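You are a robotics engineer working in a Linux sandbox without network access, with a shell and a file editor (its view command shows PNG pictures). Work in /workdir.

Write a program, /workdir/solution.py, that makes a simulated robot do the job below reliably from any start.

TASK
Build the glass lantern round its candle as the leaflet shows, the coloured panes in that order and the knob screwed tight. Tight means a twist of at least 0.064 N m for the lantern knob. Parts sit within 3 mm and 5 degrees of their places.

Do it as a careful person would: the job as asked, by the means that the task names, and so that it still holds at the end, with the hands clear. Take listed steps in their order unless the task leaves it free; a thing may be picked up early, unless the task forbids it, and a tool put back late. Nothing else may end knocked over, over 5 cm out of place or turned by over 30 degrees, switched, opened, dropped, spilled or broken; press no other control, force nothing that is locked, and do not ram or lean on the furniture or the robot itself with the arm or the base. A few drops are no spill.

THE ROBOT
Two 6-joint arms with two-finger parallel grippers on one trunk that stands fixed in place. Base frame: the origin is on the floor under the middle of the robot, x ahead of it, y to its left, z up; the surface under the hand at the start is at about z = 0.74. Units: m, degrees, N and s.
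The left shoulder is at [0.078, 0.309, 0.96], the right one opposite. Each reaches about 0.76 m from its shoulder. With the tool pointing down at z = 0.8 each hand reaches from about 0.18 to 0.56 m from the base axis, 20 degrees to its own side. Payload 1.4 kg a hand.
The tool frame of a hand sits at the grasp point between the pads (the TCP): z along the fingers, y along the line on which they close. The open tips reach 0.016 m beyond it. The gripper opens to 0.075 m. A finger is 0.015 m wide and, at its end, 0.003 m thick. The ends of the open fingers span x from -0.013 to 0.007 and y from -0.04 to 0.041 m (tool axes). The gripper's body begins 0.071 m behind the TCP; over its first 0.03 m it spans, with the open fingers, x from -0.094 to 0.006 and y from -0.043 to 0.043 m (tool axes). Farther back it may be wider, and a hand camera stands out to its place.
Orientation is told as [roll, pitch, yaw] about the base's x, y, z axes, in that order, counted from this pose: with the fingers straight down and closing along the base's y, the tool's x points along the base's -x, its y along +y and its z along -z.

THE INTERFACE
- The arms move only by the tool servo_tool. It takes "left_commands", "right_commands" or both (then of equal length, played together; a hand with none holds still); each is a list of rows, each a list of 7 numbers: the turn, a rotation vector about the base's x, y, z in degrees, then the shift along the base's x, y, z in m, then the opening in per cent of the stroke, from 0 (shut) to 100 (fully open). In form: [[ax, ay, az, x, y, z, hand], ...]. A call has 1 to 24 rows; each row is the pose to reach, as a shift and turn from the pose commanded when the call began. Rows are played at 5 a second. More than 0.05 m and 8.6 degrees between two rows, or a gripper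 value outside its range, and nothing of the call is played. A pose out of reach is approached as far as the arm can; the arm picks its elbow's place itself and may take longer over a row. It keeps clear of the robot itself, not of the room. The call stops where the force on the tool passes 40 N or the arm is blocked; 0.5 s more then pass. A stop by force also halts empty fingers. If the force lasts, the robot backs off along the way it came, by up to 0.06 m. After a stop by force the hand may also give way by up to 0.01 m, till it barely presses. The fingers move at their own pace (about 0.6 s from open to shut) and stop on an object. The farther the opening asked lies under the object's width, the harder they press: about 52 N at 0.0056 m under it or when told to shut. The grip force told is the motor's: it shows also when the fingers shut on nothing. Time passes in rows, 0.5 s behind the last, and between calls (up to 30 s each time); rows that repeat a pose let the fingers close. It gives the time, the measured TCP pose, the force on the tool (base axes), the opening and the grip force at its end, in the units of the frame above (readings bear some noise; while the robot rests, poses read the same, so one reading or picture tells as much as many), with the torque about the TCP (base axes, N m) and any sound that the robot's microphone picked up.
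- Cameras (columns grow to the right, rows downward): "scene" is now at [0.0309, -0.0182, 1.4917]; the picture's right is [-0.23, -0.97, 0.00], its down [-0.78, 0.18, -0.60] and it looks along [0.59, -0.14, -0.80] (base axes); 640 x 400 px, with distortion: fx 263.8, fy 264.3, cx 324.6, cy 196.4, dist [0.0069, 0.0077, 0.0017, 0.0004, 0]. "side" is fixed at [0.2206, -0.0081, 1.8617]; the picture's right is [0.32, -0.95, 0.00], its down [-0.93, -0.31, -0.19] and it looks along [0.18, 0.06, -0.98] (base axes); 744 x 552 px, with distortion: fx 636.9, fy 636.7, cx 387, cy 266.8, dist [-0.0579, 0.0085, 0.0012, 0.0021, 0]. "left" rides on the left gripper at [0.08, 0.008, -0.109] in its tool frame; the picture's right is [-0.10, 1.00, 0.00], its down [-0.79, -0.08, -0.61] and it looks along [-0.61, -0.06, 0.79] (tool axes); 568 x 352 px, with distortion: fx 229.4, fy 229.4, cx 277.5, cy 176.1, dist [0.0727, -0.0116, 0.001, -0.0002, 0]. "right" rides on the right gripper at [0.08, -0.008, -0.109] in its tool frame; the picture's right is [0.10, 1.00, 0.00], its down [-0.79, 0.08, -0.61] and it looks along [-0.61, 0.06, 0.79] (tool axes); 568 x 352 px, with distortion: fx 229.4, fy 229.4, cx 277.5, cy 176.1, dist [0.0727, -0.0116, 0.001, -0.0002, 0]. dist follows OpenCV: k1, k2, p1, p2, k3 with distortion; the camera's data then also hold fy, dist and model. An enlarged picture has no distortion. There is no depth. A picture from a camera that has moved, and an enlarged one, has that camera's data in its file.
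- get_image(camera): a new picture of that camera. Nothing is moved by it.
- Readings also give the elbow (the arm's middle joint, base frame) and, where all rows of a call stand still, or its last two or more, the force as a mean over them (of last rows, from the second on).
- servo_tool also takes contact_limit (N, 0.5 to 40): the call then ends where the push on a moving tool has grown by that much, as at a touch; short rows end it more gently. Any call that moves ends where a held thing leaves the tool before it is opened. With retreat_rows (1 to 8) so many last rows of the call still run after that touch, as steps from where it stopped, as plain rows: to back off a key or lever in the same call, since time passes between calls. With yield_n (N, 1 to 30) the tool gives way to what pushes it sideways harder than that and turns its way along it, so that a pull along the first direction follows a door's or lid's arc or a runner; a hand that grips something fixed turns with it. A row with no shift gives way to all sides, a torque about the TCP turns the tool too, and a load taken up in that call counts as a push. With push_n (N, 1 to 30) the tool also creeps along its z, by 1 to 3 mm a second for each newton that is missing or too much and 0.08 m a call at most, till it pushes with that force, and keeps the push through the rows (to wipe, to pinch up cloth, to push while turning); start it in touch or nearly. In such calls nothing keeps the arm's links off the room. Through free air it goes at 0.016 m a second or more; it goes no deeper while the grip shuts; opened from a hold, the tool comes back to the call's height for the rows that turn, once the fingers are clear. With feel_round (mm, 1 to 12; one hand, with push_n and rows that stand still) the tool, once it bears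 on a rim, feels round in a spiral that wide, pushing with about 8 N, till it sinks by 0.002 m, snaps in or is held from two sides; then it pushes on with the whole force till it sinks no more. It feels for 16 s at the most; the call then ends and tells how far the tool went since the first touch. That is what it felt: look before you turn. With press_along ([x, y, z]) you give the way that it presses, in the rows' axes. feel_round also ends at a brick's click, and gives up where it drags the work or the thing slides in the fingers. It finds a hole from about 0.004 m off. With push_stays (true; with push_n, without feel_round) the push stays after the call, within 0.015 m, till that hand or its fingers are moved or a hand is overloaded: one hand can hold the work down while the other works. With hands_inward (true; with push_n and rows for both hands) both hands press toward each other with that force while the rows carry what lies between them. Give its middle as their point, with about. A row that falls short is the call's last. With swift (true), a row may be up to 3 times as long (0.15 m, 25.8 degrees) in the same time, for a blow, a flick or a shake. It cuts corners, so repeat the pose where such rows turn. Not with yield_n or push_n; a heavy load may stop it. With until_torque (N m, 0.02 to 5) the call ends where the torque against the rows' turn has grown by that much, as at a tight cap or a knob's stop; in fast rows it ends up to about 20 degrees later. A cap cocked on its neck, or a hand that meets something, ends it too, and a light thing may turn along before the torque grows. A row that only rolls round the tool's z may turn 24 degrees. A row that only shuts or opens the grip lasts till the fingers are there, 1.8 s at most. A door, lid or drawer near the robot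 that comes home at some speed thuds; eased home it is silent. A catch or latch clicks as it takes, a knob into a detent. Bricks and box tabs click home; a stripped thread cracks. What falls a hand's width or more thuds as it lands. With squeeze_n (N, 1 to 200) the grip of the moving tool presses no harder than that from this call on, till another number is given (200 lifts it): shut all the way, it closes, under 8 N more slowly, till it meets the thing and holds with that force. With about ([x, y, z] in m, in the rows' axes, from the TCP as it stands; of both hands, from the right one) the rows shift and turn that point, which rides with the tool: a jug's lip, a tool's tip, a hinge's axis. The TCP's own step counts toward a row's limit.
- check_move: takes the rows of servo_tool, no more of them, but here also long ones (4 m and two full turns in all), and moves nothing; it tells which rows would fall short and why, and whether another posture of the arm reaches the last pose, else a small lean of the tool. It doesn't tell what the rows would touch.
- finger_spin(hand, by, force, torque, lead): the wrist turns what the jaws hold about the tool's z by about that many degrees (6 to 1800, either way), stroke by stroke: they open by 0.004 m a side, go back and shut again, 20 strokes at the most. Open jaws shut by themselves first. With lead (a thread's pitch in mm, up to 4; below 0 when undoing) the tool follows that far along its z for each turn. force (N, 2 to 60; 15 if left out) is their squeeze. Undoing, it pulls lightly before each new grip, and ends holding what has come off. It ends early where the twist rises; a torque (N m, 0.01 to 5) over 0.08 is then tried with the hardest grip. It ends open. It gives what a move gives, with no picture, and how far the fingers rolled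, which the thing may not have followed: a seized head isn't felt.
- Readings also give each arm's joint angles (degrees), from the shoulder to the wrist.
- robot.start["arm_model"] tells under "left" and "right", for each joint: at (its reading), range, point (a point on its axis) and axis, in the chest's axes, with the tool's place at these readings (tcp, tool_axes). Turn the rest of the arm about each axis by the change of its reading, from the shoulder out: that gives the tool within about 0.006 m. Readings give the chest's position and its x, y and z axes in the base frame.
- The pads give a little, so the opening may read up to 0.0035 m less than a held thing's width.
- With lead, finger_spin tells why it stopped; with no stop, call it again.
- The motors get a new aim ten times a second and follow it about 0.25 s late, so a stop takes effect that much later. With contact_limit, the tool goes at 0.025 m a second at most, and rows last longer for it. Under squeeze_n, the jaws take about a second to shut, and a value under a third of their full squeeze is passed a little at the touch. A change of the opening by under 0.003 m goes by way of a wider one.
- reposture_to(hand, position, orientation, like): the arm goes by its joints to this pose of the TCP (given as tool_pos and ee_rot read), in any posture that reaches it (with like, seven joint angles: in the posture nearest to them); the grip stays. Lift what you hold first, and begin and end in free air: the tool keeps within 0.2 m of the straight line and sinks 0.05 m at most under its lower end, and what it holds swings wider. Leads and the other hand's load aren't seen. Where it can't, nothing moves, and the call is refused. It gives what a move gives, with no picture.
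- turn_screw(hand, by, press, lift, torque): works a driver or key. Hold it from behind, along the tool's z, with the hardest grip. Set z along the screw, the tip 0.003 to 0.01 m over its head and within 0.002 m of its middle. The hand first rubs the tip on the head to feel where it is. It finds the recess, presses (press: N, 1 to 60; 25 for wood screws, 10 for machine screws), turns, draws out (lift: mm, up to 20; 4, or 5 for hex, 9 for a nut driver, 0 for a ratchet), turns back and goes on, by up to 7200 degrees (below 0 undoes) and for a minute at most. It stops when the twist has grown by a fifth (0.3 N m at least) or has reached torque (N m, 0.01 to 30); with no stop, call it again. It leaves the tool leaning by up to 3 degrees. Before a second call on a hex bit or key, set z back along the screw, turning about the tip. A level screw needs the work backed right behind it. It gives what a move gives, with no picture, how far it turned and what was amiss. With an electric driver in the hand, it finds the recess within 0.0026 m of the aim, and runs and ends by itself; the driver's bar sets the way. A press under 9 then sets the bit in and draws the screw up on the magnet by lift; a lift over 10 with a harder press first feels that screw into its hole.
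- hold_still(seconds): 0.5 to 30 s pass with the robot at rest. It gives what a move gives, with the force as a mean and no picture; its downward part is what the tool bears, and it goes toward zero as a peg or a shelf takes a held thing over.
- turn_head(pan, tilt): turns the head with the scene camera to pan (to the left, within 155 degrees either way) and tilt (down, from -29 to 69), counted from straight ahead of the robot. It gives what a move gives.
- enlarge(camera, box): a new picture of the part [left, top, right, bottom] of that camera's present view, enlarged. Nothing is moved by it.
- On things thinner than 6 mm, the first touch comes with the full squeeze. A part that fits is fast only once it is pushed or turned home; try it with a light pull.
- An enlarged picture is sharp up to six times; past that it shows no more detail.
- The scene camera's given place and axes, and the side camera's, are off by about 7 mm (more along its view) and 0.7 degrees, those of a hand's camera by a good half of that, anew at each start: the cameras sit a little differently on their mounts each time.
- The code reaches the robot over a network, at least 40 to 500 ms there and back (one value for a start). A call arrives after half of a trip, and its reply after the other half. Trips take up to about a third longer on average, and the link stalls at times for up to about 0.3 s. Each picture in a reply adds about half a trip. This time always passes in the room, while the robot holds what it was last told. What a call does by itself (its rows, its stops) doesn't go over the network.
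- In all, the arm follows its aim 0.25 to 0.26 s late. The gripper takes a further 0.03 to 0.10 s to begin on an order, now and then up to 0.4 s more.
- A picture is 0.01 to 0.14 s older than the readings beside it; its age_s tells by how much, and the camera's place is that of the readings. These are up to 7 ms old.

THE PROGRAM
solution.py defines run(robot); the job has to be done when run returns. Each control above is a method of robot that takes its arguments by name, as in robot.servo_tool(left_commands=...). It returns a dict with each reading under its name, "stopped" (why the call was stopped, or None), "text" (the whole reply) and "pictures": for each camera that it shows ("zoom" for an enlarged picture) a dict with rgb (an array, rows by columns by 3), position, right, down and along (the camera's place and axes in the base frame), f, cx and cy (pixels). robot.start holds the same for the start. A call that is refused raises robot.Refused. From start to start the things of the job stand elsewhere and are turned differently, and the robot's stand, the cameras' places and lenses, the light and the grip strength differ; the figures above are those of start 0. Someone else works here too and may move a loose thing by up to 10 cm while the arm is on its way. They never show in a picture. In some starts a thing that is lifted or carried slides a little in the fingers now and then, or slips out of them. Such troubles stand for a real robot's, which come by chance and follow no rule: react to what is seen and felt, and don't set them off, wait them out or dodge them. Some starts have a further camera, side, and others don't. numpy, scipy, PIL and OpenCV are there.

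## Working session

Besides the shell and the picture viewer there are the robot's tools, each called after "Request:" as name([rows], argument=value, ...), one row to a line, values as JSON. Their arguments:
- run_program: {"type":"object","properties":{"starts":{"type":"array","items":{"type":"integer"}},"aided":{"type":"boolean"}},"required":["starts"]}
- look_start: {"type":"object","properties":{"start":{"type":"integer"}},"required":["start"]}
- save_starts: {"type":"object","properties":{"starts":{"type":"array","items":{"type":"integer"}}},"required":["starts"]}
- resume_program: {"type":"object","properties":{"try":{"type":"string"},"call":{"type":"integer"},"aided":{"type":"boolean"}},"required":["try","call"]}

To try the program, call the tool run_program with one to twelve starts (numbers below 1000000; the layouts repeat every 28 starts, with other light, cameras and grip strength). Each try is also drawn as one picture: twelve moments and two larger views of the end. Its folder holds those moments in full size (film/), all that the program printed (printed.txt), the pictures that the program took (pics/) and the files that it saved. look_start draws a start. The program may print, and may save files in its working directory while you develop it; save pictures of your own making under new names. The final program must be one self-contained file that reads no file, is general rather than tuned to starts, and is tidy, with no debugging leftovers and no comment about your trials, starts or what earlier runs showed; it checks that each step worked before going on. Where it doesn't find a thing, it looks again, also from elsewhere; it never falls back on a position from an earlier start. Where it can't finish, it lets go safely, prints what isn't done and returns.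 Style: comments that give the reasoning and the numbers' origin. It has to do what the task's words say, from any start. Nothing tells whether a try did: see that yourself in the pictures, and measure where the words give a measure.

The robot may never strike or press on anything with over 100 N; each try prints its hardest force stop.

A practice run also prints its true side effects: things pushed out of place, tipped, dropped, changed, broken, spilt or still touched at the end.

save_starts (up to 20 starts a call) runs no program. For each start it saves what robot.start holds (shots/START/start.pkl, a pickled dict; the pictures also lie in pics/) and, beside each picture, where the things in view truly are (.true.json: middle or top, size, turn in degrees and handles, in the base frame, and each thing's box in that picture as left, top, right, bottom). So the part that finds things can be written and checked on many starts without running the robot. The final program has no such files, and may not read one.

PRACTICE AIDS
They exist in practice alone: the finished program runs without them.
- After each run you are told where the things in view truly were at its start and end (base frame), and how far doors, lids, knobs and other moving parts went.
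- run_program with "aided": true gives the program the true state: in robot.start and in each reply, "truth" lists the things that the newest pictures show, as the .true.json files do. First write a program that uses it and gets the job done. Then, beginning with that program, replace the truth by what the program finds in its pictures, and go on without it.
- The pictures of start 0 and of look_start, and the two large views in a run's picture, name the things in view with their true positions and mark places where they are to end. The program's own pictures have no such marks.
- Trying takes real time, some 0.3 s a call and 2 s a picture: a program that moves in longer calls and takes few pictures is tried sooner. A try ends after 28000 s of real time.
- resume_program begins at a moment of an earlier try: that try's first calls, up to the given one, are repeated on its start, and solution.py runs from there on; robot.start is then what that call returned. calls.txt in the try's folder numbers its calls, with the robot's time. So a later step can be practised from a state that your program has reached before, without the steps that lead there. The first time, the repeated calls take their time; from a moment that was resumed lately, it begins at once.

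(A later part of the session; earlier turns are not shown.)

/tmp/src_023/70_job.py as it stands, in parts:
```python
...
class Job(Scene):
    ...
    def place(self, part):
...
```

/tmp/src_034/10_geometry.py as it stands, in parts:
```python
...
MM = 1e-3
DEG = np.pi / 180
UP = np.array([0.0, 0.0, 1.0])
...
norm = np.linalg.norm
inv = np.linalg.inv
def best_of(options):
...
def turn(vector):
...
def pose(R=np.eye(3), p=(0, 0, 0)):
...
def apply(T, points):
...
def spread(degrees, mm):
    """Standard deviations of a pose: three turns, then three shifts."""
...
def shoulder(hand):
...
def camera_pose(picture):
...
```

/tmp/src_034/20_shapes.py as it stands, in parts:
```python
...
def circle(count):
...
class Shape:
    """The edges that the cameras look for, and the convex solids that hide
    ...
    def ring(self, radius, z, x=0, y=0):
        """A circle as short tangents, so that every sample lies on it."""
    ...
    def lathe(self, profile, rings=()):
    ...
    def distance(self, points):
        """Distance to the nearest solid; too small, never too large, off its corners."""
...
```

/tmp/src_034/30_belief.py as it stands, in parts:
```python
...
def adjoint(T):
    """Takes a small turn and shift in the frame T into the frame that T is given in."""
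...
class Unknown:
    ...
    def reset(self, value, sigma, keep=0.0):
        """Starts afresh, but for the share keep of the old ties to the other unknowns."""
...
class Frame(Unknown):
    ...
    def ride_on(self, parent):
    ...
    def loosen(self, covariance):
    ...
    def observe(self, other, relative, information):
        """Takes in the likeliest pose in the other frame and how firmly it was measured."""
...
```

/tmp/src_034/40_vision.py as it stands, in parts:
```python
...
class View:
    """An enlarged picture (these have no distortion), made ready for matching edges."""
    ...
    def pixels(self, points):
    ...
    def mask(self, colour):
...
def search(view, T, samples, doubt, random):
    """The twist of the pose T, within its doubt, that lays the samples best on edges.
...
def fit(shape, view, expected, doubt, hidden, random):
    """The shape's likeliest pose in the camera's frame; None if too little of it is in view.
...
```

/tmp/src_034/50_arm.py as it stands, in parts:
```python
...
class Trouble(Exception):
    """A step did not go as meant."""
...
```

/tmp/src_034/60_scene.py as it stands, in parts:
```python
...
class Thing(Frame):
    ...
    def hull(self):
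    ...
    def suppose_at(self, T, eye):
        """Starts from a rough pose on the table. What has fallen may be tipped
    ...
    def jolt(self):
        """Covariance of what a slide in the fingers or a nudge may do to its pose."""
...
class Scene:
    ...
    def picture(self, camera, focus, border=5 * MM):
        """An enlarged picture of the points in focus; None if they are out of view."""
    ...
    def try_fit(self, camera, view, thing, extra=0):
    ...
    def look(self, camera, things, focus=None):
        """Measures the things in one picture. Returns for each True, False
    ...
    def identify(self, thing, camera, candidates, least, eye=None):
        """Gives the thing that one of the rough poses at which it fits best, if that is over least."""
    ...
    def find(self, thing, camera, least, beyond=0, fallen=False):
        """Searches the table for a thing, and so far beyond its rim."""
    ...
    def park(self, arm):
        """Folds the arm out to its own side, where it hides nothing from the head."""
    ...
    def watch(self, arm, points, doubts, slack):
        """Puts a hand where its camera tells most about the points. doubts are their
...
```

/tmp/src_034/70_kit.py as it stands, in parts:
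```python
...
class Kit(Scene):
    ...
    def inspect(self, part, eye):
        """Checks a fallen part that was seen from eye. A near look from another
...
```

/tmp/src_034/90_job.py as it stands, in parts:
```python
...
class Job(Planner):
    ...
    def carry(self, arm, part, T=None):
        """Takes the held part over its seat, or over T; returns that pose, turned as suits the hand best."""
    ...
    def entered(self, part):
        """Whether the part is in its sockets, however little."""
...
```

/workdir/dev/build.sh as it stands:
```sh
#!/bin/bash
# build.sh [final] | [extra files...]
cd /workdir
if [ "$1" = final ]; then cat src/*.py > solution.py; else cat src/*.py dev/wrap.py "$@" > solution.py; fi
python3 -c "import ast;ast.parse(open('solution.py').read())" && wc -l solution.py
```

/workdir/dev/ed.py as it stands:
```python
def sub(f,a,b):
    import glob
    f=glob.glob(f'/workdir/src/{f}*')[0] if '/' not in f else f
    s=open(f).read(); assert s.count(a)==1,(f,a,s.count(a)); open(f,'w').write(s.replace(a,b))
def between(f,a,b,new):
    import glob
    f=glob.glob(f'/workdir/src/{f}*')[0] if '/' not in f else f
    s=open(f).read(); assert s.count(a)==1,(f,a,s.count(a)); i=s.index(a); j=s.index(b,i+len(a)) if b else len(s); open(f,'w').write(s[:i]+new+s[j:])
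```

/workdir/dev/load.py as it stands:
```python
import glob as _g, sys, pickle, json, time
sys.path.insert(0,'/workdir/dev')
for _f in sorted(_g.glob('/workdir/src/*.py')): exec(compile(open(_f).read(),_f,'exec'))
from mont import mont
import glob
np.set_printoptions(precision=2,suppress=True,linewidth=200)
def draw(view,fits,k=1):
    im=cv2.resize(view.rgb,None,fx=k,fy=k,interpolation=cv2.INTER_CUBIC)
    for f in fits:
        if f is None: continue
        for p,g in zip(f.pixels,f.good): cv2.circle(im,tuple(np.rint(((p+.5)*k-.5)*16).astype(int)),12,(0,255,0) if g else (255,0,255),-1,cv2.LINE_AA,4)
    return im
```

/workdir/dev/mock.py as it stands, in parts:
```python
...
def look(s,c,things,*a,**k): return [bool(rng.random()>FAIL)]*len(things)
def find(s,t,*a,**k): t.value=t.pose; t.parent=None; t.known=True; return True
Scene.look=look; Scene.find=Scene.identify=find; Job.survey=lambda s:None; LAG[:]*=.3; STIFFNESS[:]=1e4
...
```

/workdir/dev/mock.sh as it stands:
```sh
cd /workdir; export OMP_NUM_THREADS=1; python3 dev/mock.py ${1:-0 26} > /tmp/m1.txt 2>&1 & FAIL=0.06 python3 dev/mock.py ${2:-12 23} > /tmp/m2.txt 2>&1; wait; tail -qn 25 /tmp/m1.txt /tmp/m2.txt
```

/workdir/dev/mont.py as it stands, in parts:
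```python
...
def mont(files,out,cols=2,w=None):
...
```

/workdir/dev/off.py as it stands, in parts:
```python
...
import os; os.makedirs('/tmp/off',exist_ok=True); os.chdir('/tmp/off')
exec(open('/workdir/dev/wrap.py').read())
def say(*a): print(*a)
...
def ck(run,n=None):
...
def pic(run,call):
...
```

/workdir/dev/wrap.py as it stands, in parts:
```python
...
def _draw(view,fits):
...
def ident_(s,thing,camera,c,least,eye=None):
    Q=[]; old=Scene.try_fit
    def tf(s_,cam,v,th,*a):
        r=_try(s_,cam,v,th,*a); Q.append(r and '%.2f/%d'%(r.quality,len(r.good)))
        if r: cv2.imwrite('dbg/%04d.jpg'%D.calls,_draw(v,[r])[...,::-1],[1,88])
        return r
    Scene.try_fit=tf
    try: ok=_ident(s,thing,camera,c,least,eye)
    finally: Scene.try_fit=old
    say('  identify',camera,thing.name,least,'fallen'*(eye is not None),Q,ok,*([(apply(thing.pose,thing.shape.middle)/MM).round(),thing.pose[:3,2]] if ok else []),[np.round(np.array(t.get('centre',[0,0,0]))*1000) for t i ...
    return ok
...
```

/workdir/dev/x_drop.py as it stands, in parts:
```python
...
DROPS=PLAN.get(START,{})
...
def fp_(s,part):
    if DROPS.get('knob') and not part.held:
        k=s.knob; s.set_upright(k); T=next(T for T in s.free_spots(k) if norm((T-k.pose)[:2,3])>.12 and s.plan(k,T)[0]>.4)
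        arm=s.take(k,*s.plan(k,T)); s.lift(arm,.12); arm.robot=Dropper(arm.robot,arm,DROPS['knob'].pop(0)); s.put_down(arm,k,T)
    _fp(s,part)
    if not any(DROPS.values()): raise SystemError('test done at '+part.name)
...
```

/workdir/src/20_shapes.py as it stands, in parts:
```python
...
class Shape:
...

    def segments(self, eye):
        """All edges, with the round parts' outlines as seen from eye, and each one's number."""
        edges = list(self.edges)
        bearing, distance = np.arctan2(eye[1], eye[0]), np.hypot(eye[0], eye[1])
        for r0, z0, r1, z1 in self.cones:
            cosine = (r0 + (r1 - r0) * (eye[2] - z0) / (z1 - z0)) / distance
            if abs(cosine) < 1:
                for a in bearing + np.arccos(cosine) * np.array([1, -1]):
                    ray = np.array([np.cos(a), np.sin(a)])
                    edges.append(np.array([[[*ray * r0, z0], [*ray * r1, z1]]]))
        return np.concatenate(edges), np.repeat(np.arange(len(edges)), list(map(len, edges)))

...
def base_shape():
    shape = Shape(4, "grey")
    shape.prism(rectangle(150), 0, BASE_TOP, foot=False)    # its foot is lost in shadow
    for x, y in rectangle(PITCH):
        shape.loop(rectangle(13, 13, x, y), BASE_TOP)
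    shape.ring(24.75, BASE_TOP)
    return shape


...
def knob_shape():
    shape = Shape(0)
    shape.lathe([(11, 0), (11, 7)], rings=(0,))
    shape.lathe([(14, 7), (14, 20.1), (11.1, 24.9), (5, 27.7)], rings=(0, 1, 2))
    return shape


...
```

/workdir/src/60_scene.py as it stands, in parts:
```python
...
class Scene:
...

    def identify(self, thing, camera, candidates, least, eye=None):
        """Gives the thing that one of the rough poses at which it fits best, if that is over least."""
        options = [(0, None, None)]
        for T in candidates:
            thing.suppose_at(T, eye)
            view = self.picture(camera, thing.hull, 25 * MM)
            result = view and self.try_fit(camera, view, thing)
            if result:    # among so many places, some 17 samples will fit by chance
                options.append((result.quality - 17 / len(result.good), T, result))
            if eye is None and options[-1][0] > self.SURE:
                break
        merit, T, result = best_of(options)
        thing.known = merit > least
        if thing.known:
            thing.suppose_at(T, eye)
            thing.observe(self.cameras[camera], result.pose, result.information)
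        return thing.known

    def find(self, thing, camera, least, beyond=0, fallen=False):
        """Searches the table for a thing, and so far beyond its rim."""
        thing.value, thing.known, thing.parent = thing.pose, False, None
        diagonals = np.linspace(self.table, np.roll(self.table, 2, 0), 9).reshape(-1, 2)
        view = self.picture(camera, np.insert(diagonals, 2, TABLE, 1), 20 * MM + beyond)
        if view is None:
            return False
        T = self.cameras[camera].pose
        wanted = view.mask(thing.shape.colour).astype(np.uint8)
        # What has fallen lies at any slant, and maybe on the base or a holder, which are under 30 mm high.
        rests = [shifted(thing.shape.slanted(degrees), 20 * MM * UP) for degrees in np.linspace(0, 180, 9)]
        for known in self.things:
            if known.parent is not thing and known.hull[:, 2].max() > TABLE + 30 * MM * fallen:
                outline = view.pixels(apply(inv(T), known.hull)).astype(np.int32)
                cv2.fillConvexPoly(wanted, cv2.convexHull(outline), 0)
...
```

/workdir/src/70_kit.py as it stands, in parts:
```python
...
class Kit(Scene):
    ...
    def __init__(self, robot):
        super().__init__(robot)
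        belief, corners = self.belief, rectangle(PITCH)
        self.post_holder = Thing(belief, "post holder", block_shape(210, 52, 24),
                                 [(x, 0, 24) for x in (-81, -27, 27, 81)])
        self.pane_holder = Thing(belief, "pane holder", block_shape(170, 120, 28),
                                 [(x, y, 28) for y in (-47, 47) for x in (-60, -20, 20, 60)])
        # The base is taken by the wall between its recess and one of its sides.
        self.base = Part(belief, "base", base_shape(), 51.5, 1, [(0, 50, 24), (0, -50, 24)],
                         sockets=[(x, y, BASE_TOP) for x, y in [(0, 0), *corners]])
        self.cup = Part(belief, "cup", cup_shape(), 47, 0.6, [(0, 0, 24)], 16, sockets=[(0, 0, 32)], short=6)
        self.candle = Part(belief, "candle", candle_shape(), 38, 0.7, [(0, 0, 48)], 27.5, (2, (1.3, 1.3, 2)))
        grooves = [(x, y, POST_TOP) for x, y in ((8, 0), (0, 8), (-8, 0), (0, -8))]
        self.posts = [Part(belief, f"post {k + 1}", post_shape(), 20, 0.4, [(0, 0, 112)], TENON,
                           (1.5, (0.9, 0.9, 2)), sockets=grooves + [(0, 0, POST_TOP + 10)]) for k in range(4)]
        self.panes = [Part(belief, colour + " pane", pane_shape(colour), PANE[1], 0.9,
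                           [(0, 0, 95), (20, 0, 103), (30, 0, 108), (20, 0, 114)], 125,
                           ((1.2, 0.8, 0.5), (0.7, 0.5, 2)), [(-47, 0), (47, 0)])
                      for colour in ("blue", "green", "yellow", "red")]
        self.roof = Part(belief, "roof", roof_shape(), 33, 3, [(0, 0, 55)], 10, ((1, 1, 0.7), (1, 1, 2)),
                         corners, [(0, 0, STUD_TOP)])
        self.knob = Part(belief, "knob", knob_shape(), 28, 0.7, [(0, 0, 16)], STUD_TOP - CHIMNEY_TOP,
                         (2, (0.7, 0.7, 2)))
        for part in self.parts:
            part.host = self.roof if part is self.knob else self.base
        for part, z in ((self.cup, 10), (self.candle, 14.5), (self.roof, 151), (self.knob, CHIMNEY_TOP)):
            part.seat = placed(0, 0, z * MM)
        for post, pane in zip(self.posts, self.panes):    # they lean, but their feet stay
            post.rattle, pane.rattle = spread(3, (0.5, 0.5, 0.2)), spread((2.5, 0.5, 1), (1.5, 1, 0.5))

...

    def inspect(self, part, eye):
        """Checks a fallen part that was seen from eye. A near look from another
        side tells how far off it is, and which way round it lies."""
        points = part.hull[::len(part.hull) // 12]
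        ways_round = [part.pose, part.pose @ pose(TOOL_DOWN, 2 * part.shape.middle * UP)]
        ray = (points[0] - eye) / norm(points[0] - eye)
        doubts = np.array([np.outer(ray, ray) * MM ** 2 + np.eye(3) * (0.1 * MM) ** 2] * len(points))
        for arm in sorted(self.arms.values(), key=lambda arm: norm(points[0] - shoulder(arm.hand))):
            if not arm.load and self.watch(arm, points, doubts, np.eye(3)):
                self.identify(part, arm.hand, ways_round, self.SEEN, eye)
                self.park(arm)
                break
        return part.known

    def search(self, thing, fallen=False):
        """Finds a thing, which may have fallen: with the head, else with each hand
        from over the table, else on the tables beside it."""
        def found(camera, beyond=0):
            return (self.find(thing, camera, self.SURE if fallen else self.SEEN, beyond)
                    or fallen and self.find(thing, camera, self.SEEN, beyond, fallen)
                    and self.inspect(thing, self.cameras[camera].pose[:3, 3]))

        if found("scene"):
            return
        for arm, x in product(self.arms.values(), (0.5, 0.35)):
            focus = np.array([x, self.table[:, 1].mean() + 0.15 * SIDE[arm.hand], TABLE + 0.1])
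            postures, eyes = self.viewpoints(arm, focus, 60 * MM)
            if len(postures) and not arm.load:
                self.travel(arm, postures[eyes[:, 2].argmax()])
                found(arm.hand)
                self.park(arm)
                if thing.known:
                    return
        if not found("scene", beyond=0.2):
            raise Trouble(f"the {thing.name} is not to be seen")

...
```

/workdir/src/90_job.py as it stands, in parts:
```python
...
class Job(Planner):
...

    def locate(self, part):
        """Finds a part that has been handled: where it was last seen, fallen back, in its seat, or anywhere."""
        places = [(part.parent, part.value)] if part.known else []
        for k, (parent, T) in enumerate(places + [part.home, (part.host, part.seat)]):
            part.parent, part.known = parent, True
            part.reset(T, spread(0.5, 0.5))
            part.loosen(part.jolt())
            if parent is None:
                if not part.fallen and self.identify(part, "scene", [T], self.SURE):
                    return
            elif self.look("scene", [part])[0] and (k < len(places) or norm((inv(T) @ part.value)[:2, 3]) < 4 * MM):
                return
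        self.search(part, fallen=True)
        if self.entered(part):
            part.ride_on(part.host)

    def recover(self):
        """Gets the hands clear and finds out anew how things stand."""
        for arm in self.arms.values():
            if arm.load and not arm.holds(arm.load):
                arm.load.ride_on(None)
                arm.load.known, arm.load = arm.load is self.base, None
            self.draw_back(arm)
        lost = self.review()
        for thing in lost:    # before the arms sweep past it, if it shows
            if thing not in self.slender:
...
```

```bash
cd /workdir; cat > /tmp/r5.py <<'E'
exec(open('/workdir/dev/off.py').read())
run='034_start3'
ims=[]
for n in (90,98,194,254,59):
    im=pic(run,n)['rgb']; h,w=im.shape[:2]; ims.append(cv2.resize(np.ascontiguousarray(im[h//2-110:h//2+110,w//2-110:w//2+110]),(500,500),interpolation=cv2.INTER_CUBIC))
im=pic(run,61)['rgb']; h,w=im.shape[:2]; ims.append(cv2.resize(np.ascontiguousarray(im[h//2-110:h//2+110,w//2-110:w//2+110]),(500,500),interpolation=cv2.INTER_CUBIC))
mont(ims,'/workdir/view/m.jpg',3)
E
python3 /tmp/r5.py; grep -E "^(59|6[0-3]) " runs/034_start3/log.txt | cut -c1-150
```

```text
59 t90   identify scene knob 0.63  ['0.85/140'] True [ 354. -196.  754.] [-0. -0.  1.] [array([ 352., -201.,  754.])]
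59 t90 > take right knob ease 1.00 tilt 15 pad [ 0.  0. 16.] q [ 19.  25.  41. -80.  -1.  -5.]
60 t95   move r [ 349 -198  823] err [ 3.4 -0.2  2.7] dq [-0.37 -0.15 -0.53  0.21  0.21 -0.03] w45.9 F [-0.4, -0.2, 1.0] Tz -0.01
61 t95   look right knob:0.93/139[-0.0 0.0 -0.0 | 0.0 -0.1 0.0]
62 t98   move r [ 350 -197  763] err [-0.3 -0.8  1.9] dq [-0.21 -0.55  0.26  0.1   0.14  0.01] w45.9 F [-0.1, 0.0, 0.3] Tz 0.02
63 t98   look right knob:0.85/143[-0.0 -0.0 0.0 | 0.0 0.0 0.2]
```

View /workdir/view/m.jpg

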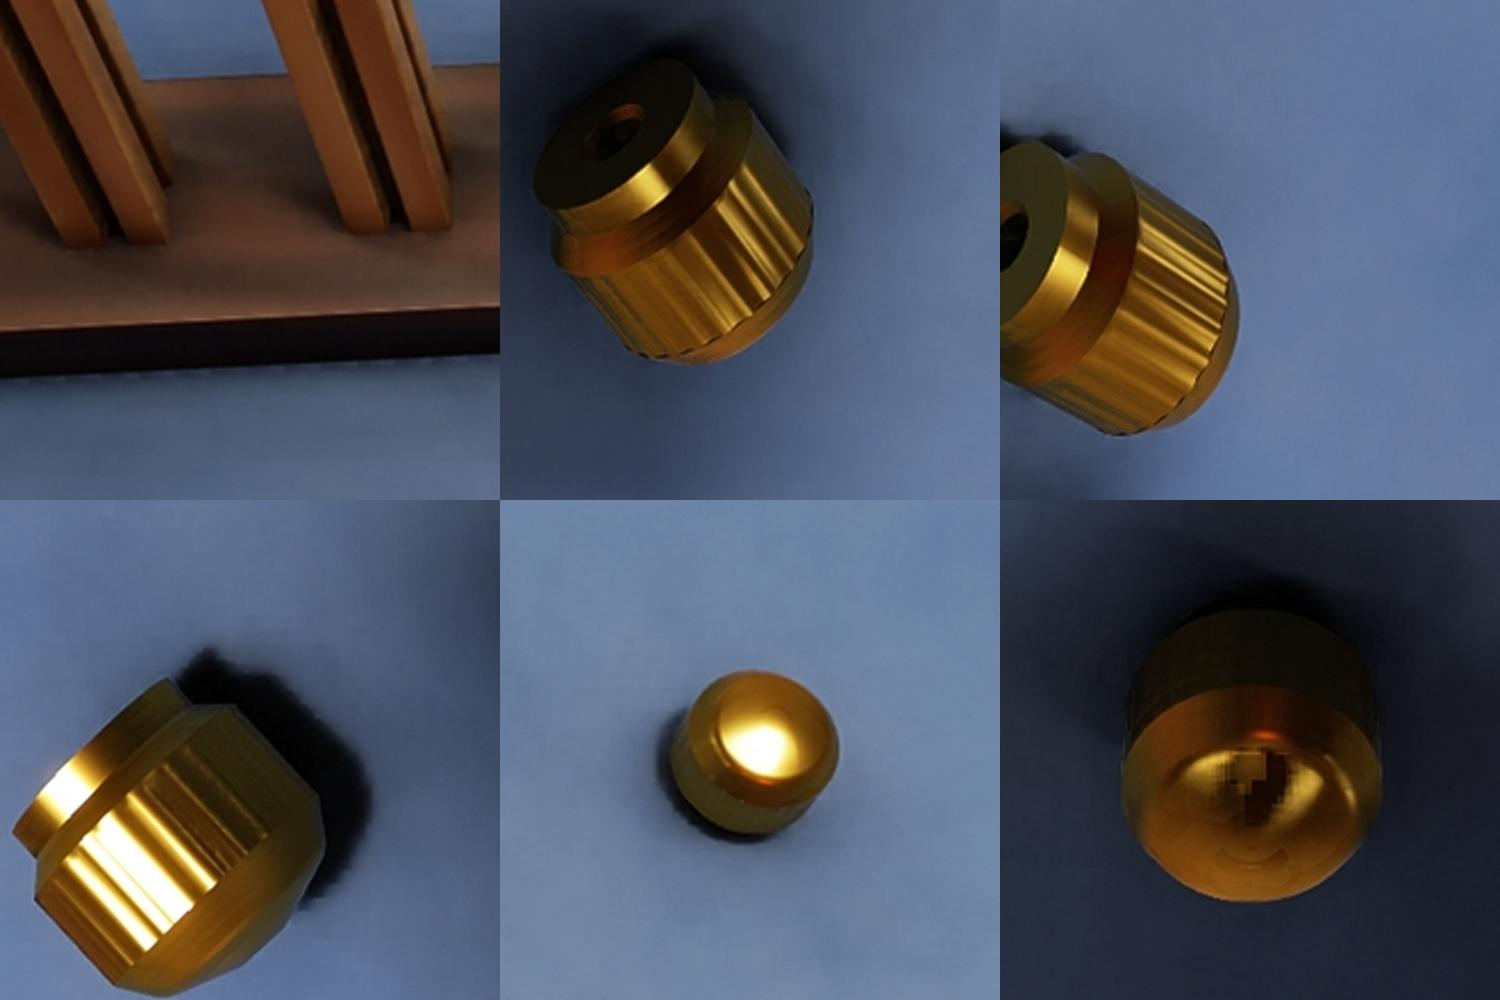

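```bash
cd /workdir; cat > /tmp/r6.py <<'E'
exec(open('/workdir/dev/off.py').read())
run='034_start3'; J=ck(run); k=J.knob
def mk(p):
    s=Shape(0); s.lathe([(p[0],0),(p[0],p[1])],rings=(0,1)); s.lathe([(p[2],p[1]),(14,p[3]),(14,20.1),(11.1,24.9),(5,27.7)],rings=(1,2,3)); s.ring(p[4],-.05); return s
p=np.array([11,4,10.5,7.5,3.6]); rng=np.random.default_rng(0); ims=[]; Ts={}
for n in (98,194,254):
    P=pic(run,n); v=View(P); C=camera_pose(P); m=v.mask('warm'); r,c=np.nonzero(m); ray=np.r_[(np.array([c.mean(),r.mean()])-v.centre)/v.f,1]
    d=norm(C[:3,3]-[.296,-.272,.753]); mid=ray/norm(ray)*d; s=mk(p); out=[]; t=time.time()
    for sl in range(0,181,30):
        for y in range(0,360,30) if 0<sl<180 else [0]:
            T=pose(C[:3,:3].T@turn(UP*y*DEG)@turn([sl*DEG,0,0]),mid)@pose(p=-s.middle)
            root=np.c_[adjoint(pose(p=s.middle))*spread(10,3),np.r_[0,0,0,.015*T[:3,:3].T@ray/norm(ray)]]
            f=fit(s,v,T,root@root.T,None,rng)
            if f: out.append((f.quality,f))
    out.sort(key=lambda o:-o[0]); print(n,'%.0fs'%(time.time()-t),[(round(float(q),2),(C[:3,:3]@f.pose[:3,2]).round(1).tolist()) for q,f in out[:14]])
    f=out[0][1]; Ts[n]=(v,f.pose); im=_draw(v,[f]); c0=f.pixels.mean(0).astype(int); ims.append(cv2.resize(im[max(c0[1]-100,0):c0[1]+100,c0[0]-100:c0[0]+100],(600,600),interpolation=cv2.INTER_CUBIC))
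mont(ims,'/workdir/view/m.jpg',3)
def score(p): s=mk(p); return np.mean([fit(s,v,T,np.diag(spread(1,1)**2),None,np.random.default_rng(0)).quality for v,T in Ts.values()])
for it in range(2):
  for i in range(5):
    o=[(score(p+np.eye(5)[i]*d),d) for d in (-1,-.6,-.3,0,.3,.6,1)]; print(i,np.array(o)[:,0]); p[i]+=max(o,key=lambda x:x[0]-.005*abs(x[1]))[1]
print(p)
E
python3 /tmp/r6.py
```

```text
98 3s [(0.4, [-0.2, -0.6, -0.8]), (0.4, [-0.8, -0.1, 0.5]), (0.39, [-0.4, 0.4, 0.8]), (0.38, [0.5, -0.4, -0.8]), (0.38, [-0.1, -0.7, 0.7]), (0.37, [-0.1, -0.6, -0.8]), (0.36, [-0.8, 0.2, 0.6]), (0.34, [0.0, -0.5, -0.8]), (0.33, [-0.6, -0.8, -0.0]), (0.33, [-0.7, -0.4, 0.6]), (0.33, [-0.4, -0.5, -0.7]), (0.33, [-0.5, 0.9, -0.1]), (0.32, [0.8, 0.4, -0.4]), (0.32, [-0.4, 0.2, -0.9])]
194 3s [(0.84, [0.8, 0.6, 0.0]), (0.7, [-0.0, -0.0, -1.0]), (0.68, [0.1, 0.3, -1.0]), (0.65, [0.3, 0.2, 0.9]), (0.65, [-0.1, -0.0, 1.0]), (0.65, [-0.3, -0.1, -0.9]), (0.65, [0.3, -0.7, 0.7]), (0.64, [0.3, 0.3, 0.9]), (0.64, [0.3, 0.1, -1.0]), (0.64, [-0.8, 0.6, 0.1]), (0.64, [-0.8, -0.6, 0.2]), (0.63, [0.3, 0.3, 0.9]), (0.63, [0.1, 0.4, -0.9]), (0.63, [0.7, 0.6, -0.3])]
254 3s [(0.82, [0.8, 0.6, 0.0]), (0.81, [0.8, 0.6, 0.1]), (0.72, [-0.8, -0.6, -0.1]), (0.69, [-0.4, 0.5, 0.8]), (0.69, [-0.9, -0.0, 0.5]), (0.65, [-0.4, 0.6, 0.7]), (0.65, [0.8, -0.1, -0.6]), (0.64, [0.4, -0.8, -0.5]), (0.64, [-0.1, 0.1, 1.0]), (0.64, [-0.5, 0.5, 0.7]), (0.63, [-0.2, 0.6, 0.8]), (0.63, [-0.2, 0.8, 0.5]), (0.63, [0.5, -0.1, -0.9]), (0.62, [0.3, -0.4, -0.9])]
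0 [0.68 0.7  0.71 0.73 0.7  0.66 0.66]
1 [0.7  0.7  0.71 0.73 0.71 0.7  0.68]
2 [0.72 0.72 0.73 0.73 0.73 0.73 0.73]
3 [0.68 0.72 0.75 0.73 0.71 0.7  0.69]
4 [0.74 0.73 0.74 0.75 0.75 0.76 0.76]
0 [0.69 0.73 0.76 0.76 0.75 0.68 0.66]
1 [0.75 0.7  0.73 0.76 0.76 0.72 0.72]
2 [0.74 0.74 0.75 0.76 0.76 0.76 0.76]
3 [0.69 0.72 0.77 0.76 0.73 0.7  0.74]
4 [0.72 0.74 0.76 0.77 0.75 0.74 0.73]
[11.   4.3 11.1  6.9  4.2]
```

View /workdir/view/m.jpg

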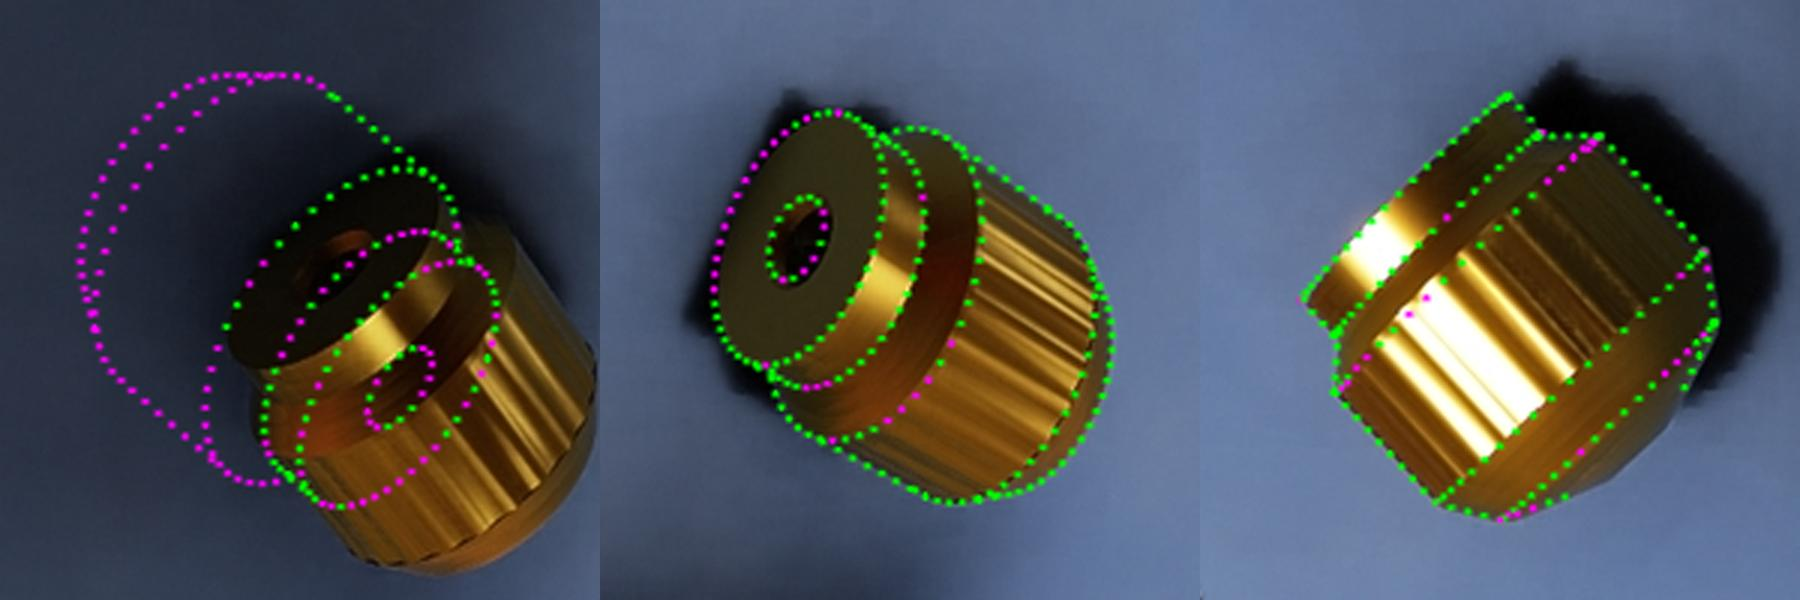

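```bash
cd /workdir; cat > /tmp/e.py <<'E'
exec(open('/workdir/dev/ed.py').read())
between('20','    shape.lathe([(11, 0), (11, 7)], rings=(0,))','    return shape','''    shape.lathe([(11, 0), (11, 4.2), (14, 7), (14, 20.1), (11.1, 24.9), (5, 27.7)], rings=range(5))
    shape.ring(4.2, 0)
''')
between('60','    def identify','    def find','''    def identify(self, thing, camera, candidates, least, eye=None):
        """Gives the thing that one of the rough poses at which it fits best, if that is
        over least. For a thing that may have fallen, eye is where they were seen from."""
        frame, fallen, thing.known = self.cameras[camera], eye is not None, False

        def trial(T, view=None):
            thing.suppose_at(T, eye)
            view = view or self.picture(camera, thing.hull, 25 * MM)
            result = view and self.try_fit(camera, view, thing)
            if not result or fallen and self.occupied(apply(frame.pose @ result.pose, thing.shape.middle)):
                return nothing
            # Among so many poses, some 17 samples will fit by chance.
            return result.quality - 17 / len(result.good), T, view, result

        best = nothing = 0, None, None, None
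        for T in candidates:
            if fallen or best[0] < self.SURE:
                best = best_of([best, trial(T)])
        merit, T, view, result = best
        if fallen and result:    # the coarse search hardly tells which way a part points
            ways = frame.pose @ result.pose @ thing.shape.tumbles()
            merit, T, view, result = best_of([best] + [trial(T, view) for T in ways])
        if merit > least:
            thing.suppose_at(T, eye)
            thing.observe(frame, result.pose, result.information)
            thing.known = True
        return thing.known

    def occupied(self, point):
        return any(thing.shape.distance(apply(inv(thing.pose), point)) < -3 * MM for thing in self.things)

''')
sub('20','''    def segments(self, eye):''','''    def tumbles(self):
        """Turns about its middle that point it every way, 30 degrees apart."""
        tips = [np.r_[axis, 0] * angle * DEG for axis in circle(12) for angle in range(30, 180, 30)]
        return np.array([pose(turn(tip), self.middle) @ pose(p=-self.middle) for tip in tips + [(np.pi, 0, 0)]])

    def segments(self, eye):''')
between('70','    def inspect','    def search','''    def inspect(self, part, camera):
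        """Checks a part that one camera has found after a mishap. A near look from another
        side tells whether it is really there, how far off, and which way round."""
        points, eye = part.hull[::len(part.hull) // 12], self.cameras[camera].pose[:3, 3]
        ray = (points[0] - eye) / norm(points[0] - eye)
        doubts = np.array([np.outer(ray, ray) * MM ** 2 + np.eye(3) * (0.1 * MM) ** 2] * len(points))
        for arm in sorted(self.arms.values(), key=lambda arm: norm(points[0] - shoulder(arm.hand))):
            if not arm.load and self.watch(arm, points, doubts, np.eye(3)):
                there = (self.look(arm.hand, [part])[0] is not False if part.parent
                         else self.identify(part, arm.hand, [part.pose], self.SURE, eye))
                self.park(arm)
                part.known = there
                break
        return part.known

''')
sub('70','''                    or fallen and self.find(thing, camera, self.SEEN, beyond, fallen)
                    and self.inspect(thing, self.cameras[camera].pose[:3, 3]))''','''                    or fallen and self.find(thing, camera, self.SEEN, beyond, fallen) and self.inspect(thing, camera))''')
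sub('70','for x in (-60, -20, 20, 60)','for x in (-63, -21, 21, 63)')
between('90','    def locate','    def recover','''    def lies_at(self, part, parent, T, within):
        """Whether the part is seen in that place. Its seat is not taken on one camera's word."""
        part.parent, part.known = parent, True
        part.reset(T, spread(0.5, 0.5))
        if parent is None:
            return not part.fallen and self.identify(part, "scene", [T], self.SURE)
        part.loosen(part.jolt())
        return (self.look("scene", [part])[0] and norm((inv(T) @ part.value)[:2, 3]) < within
                and (not part.on_host or self.inspect(part, "scene")))

    def locate(self, part):
        """Finds a part that has been handled: where it was last seen, fallen back, in its seat, or anywhere."""
        if not (part.known and self.lies_at(part, part.parent, part.value, np.inf)
                or self.lies_at(part, *part.home, 4 * MM) or self.lies_at(part, part.host, part.seat, 4 * MM)):
            self.search(part, fallen=True)
            if self.entered(part):
                part.ride_on(part.host)

''')
sub('/workdir/dev/wrap.py',"'fallen'*(eye is not None),Q,ok","'fallen'*(eye is not None),sorted([q for q in Q if q],key=lambda q:17/int(q[5:])-float(q[:4]))[:4],ok")
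sub('/workdir/dev/wrap.py',"        if r: cv2.imwrite(","        if r and r.quality>=max(float(q[:4]) for q in Q if q): cv2.imwrite(")
E
python3 /tmp/e.py; bash dev/mock.sh 26 12
cat >> dev/x_drop.py <<'E'
_en=Job.enter
def en_(s,arm,part):
    key='post_back' if part in s.posts else 'pane_back' if part in s.panes else part.name+'_back'
    if DROPS.get(key) and part.host in (s.base,s.roof):
        DROPS[key].pop(); s.carry(arm,part); raise Trouble('TEST')
    return _en(s,arm,part)
Job.enter=en_
E
sed -i 's/k=s.knob; s.set_upright(k); T=/k=s.knob; s.set_upright(k)\n        if k.fallen: raise Trouble("TEST still fallen")\n        T=/' dev/x_drop.py
cat > /tmp/x_plan.py <<'E'
PLAN={3:{'knob':[4,3,5,6]},5:{'knob':[6,5,4,7]},7:{'knob':[5,7,4,6]},9:{'knob':[7,6,5,4]},10:{'candle':[7,10,13]},11:{'post_back':[1,1],'pane_back':[1,1]},13:{'post_back':[1,1],'pane_back':[1,1]},15:{'candle':[9,12],'cup':[10]}}
E
bash dev/build.sh /tmp/x_plan.py dev/x_drop.py
```

```text
The lantern is built and its knob is tight.
26 calls 244 t 753 cpu 25
At the cup: the base does not follow the hand.
At the green pane: the green pane is not where it was.
At the roof: the roof is not where it was.
At the roof: the roof is not where it was.
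At the knob: the knob is not where it was.
The lantern is built and its knob is tight.
12 calls 300 t 903 cpu 30
2452 solution.py
```

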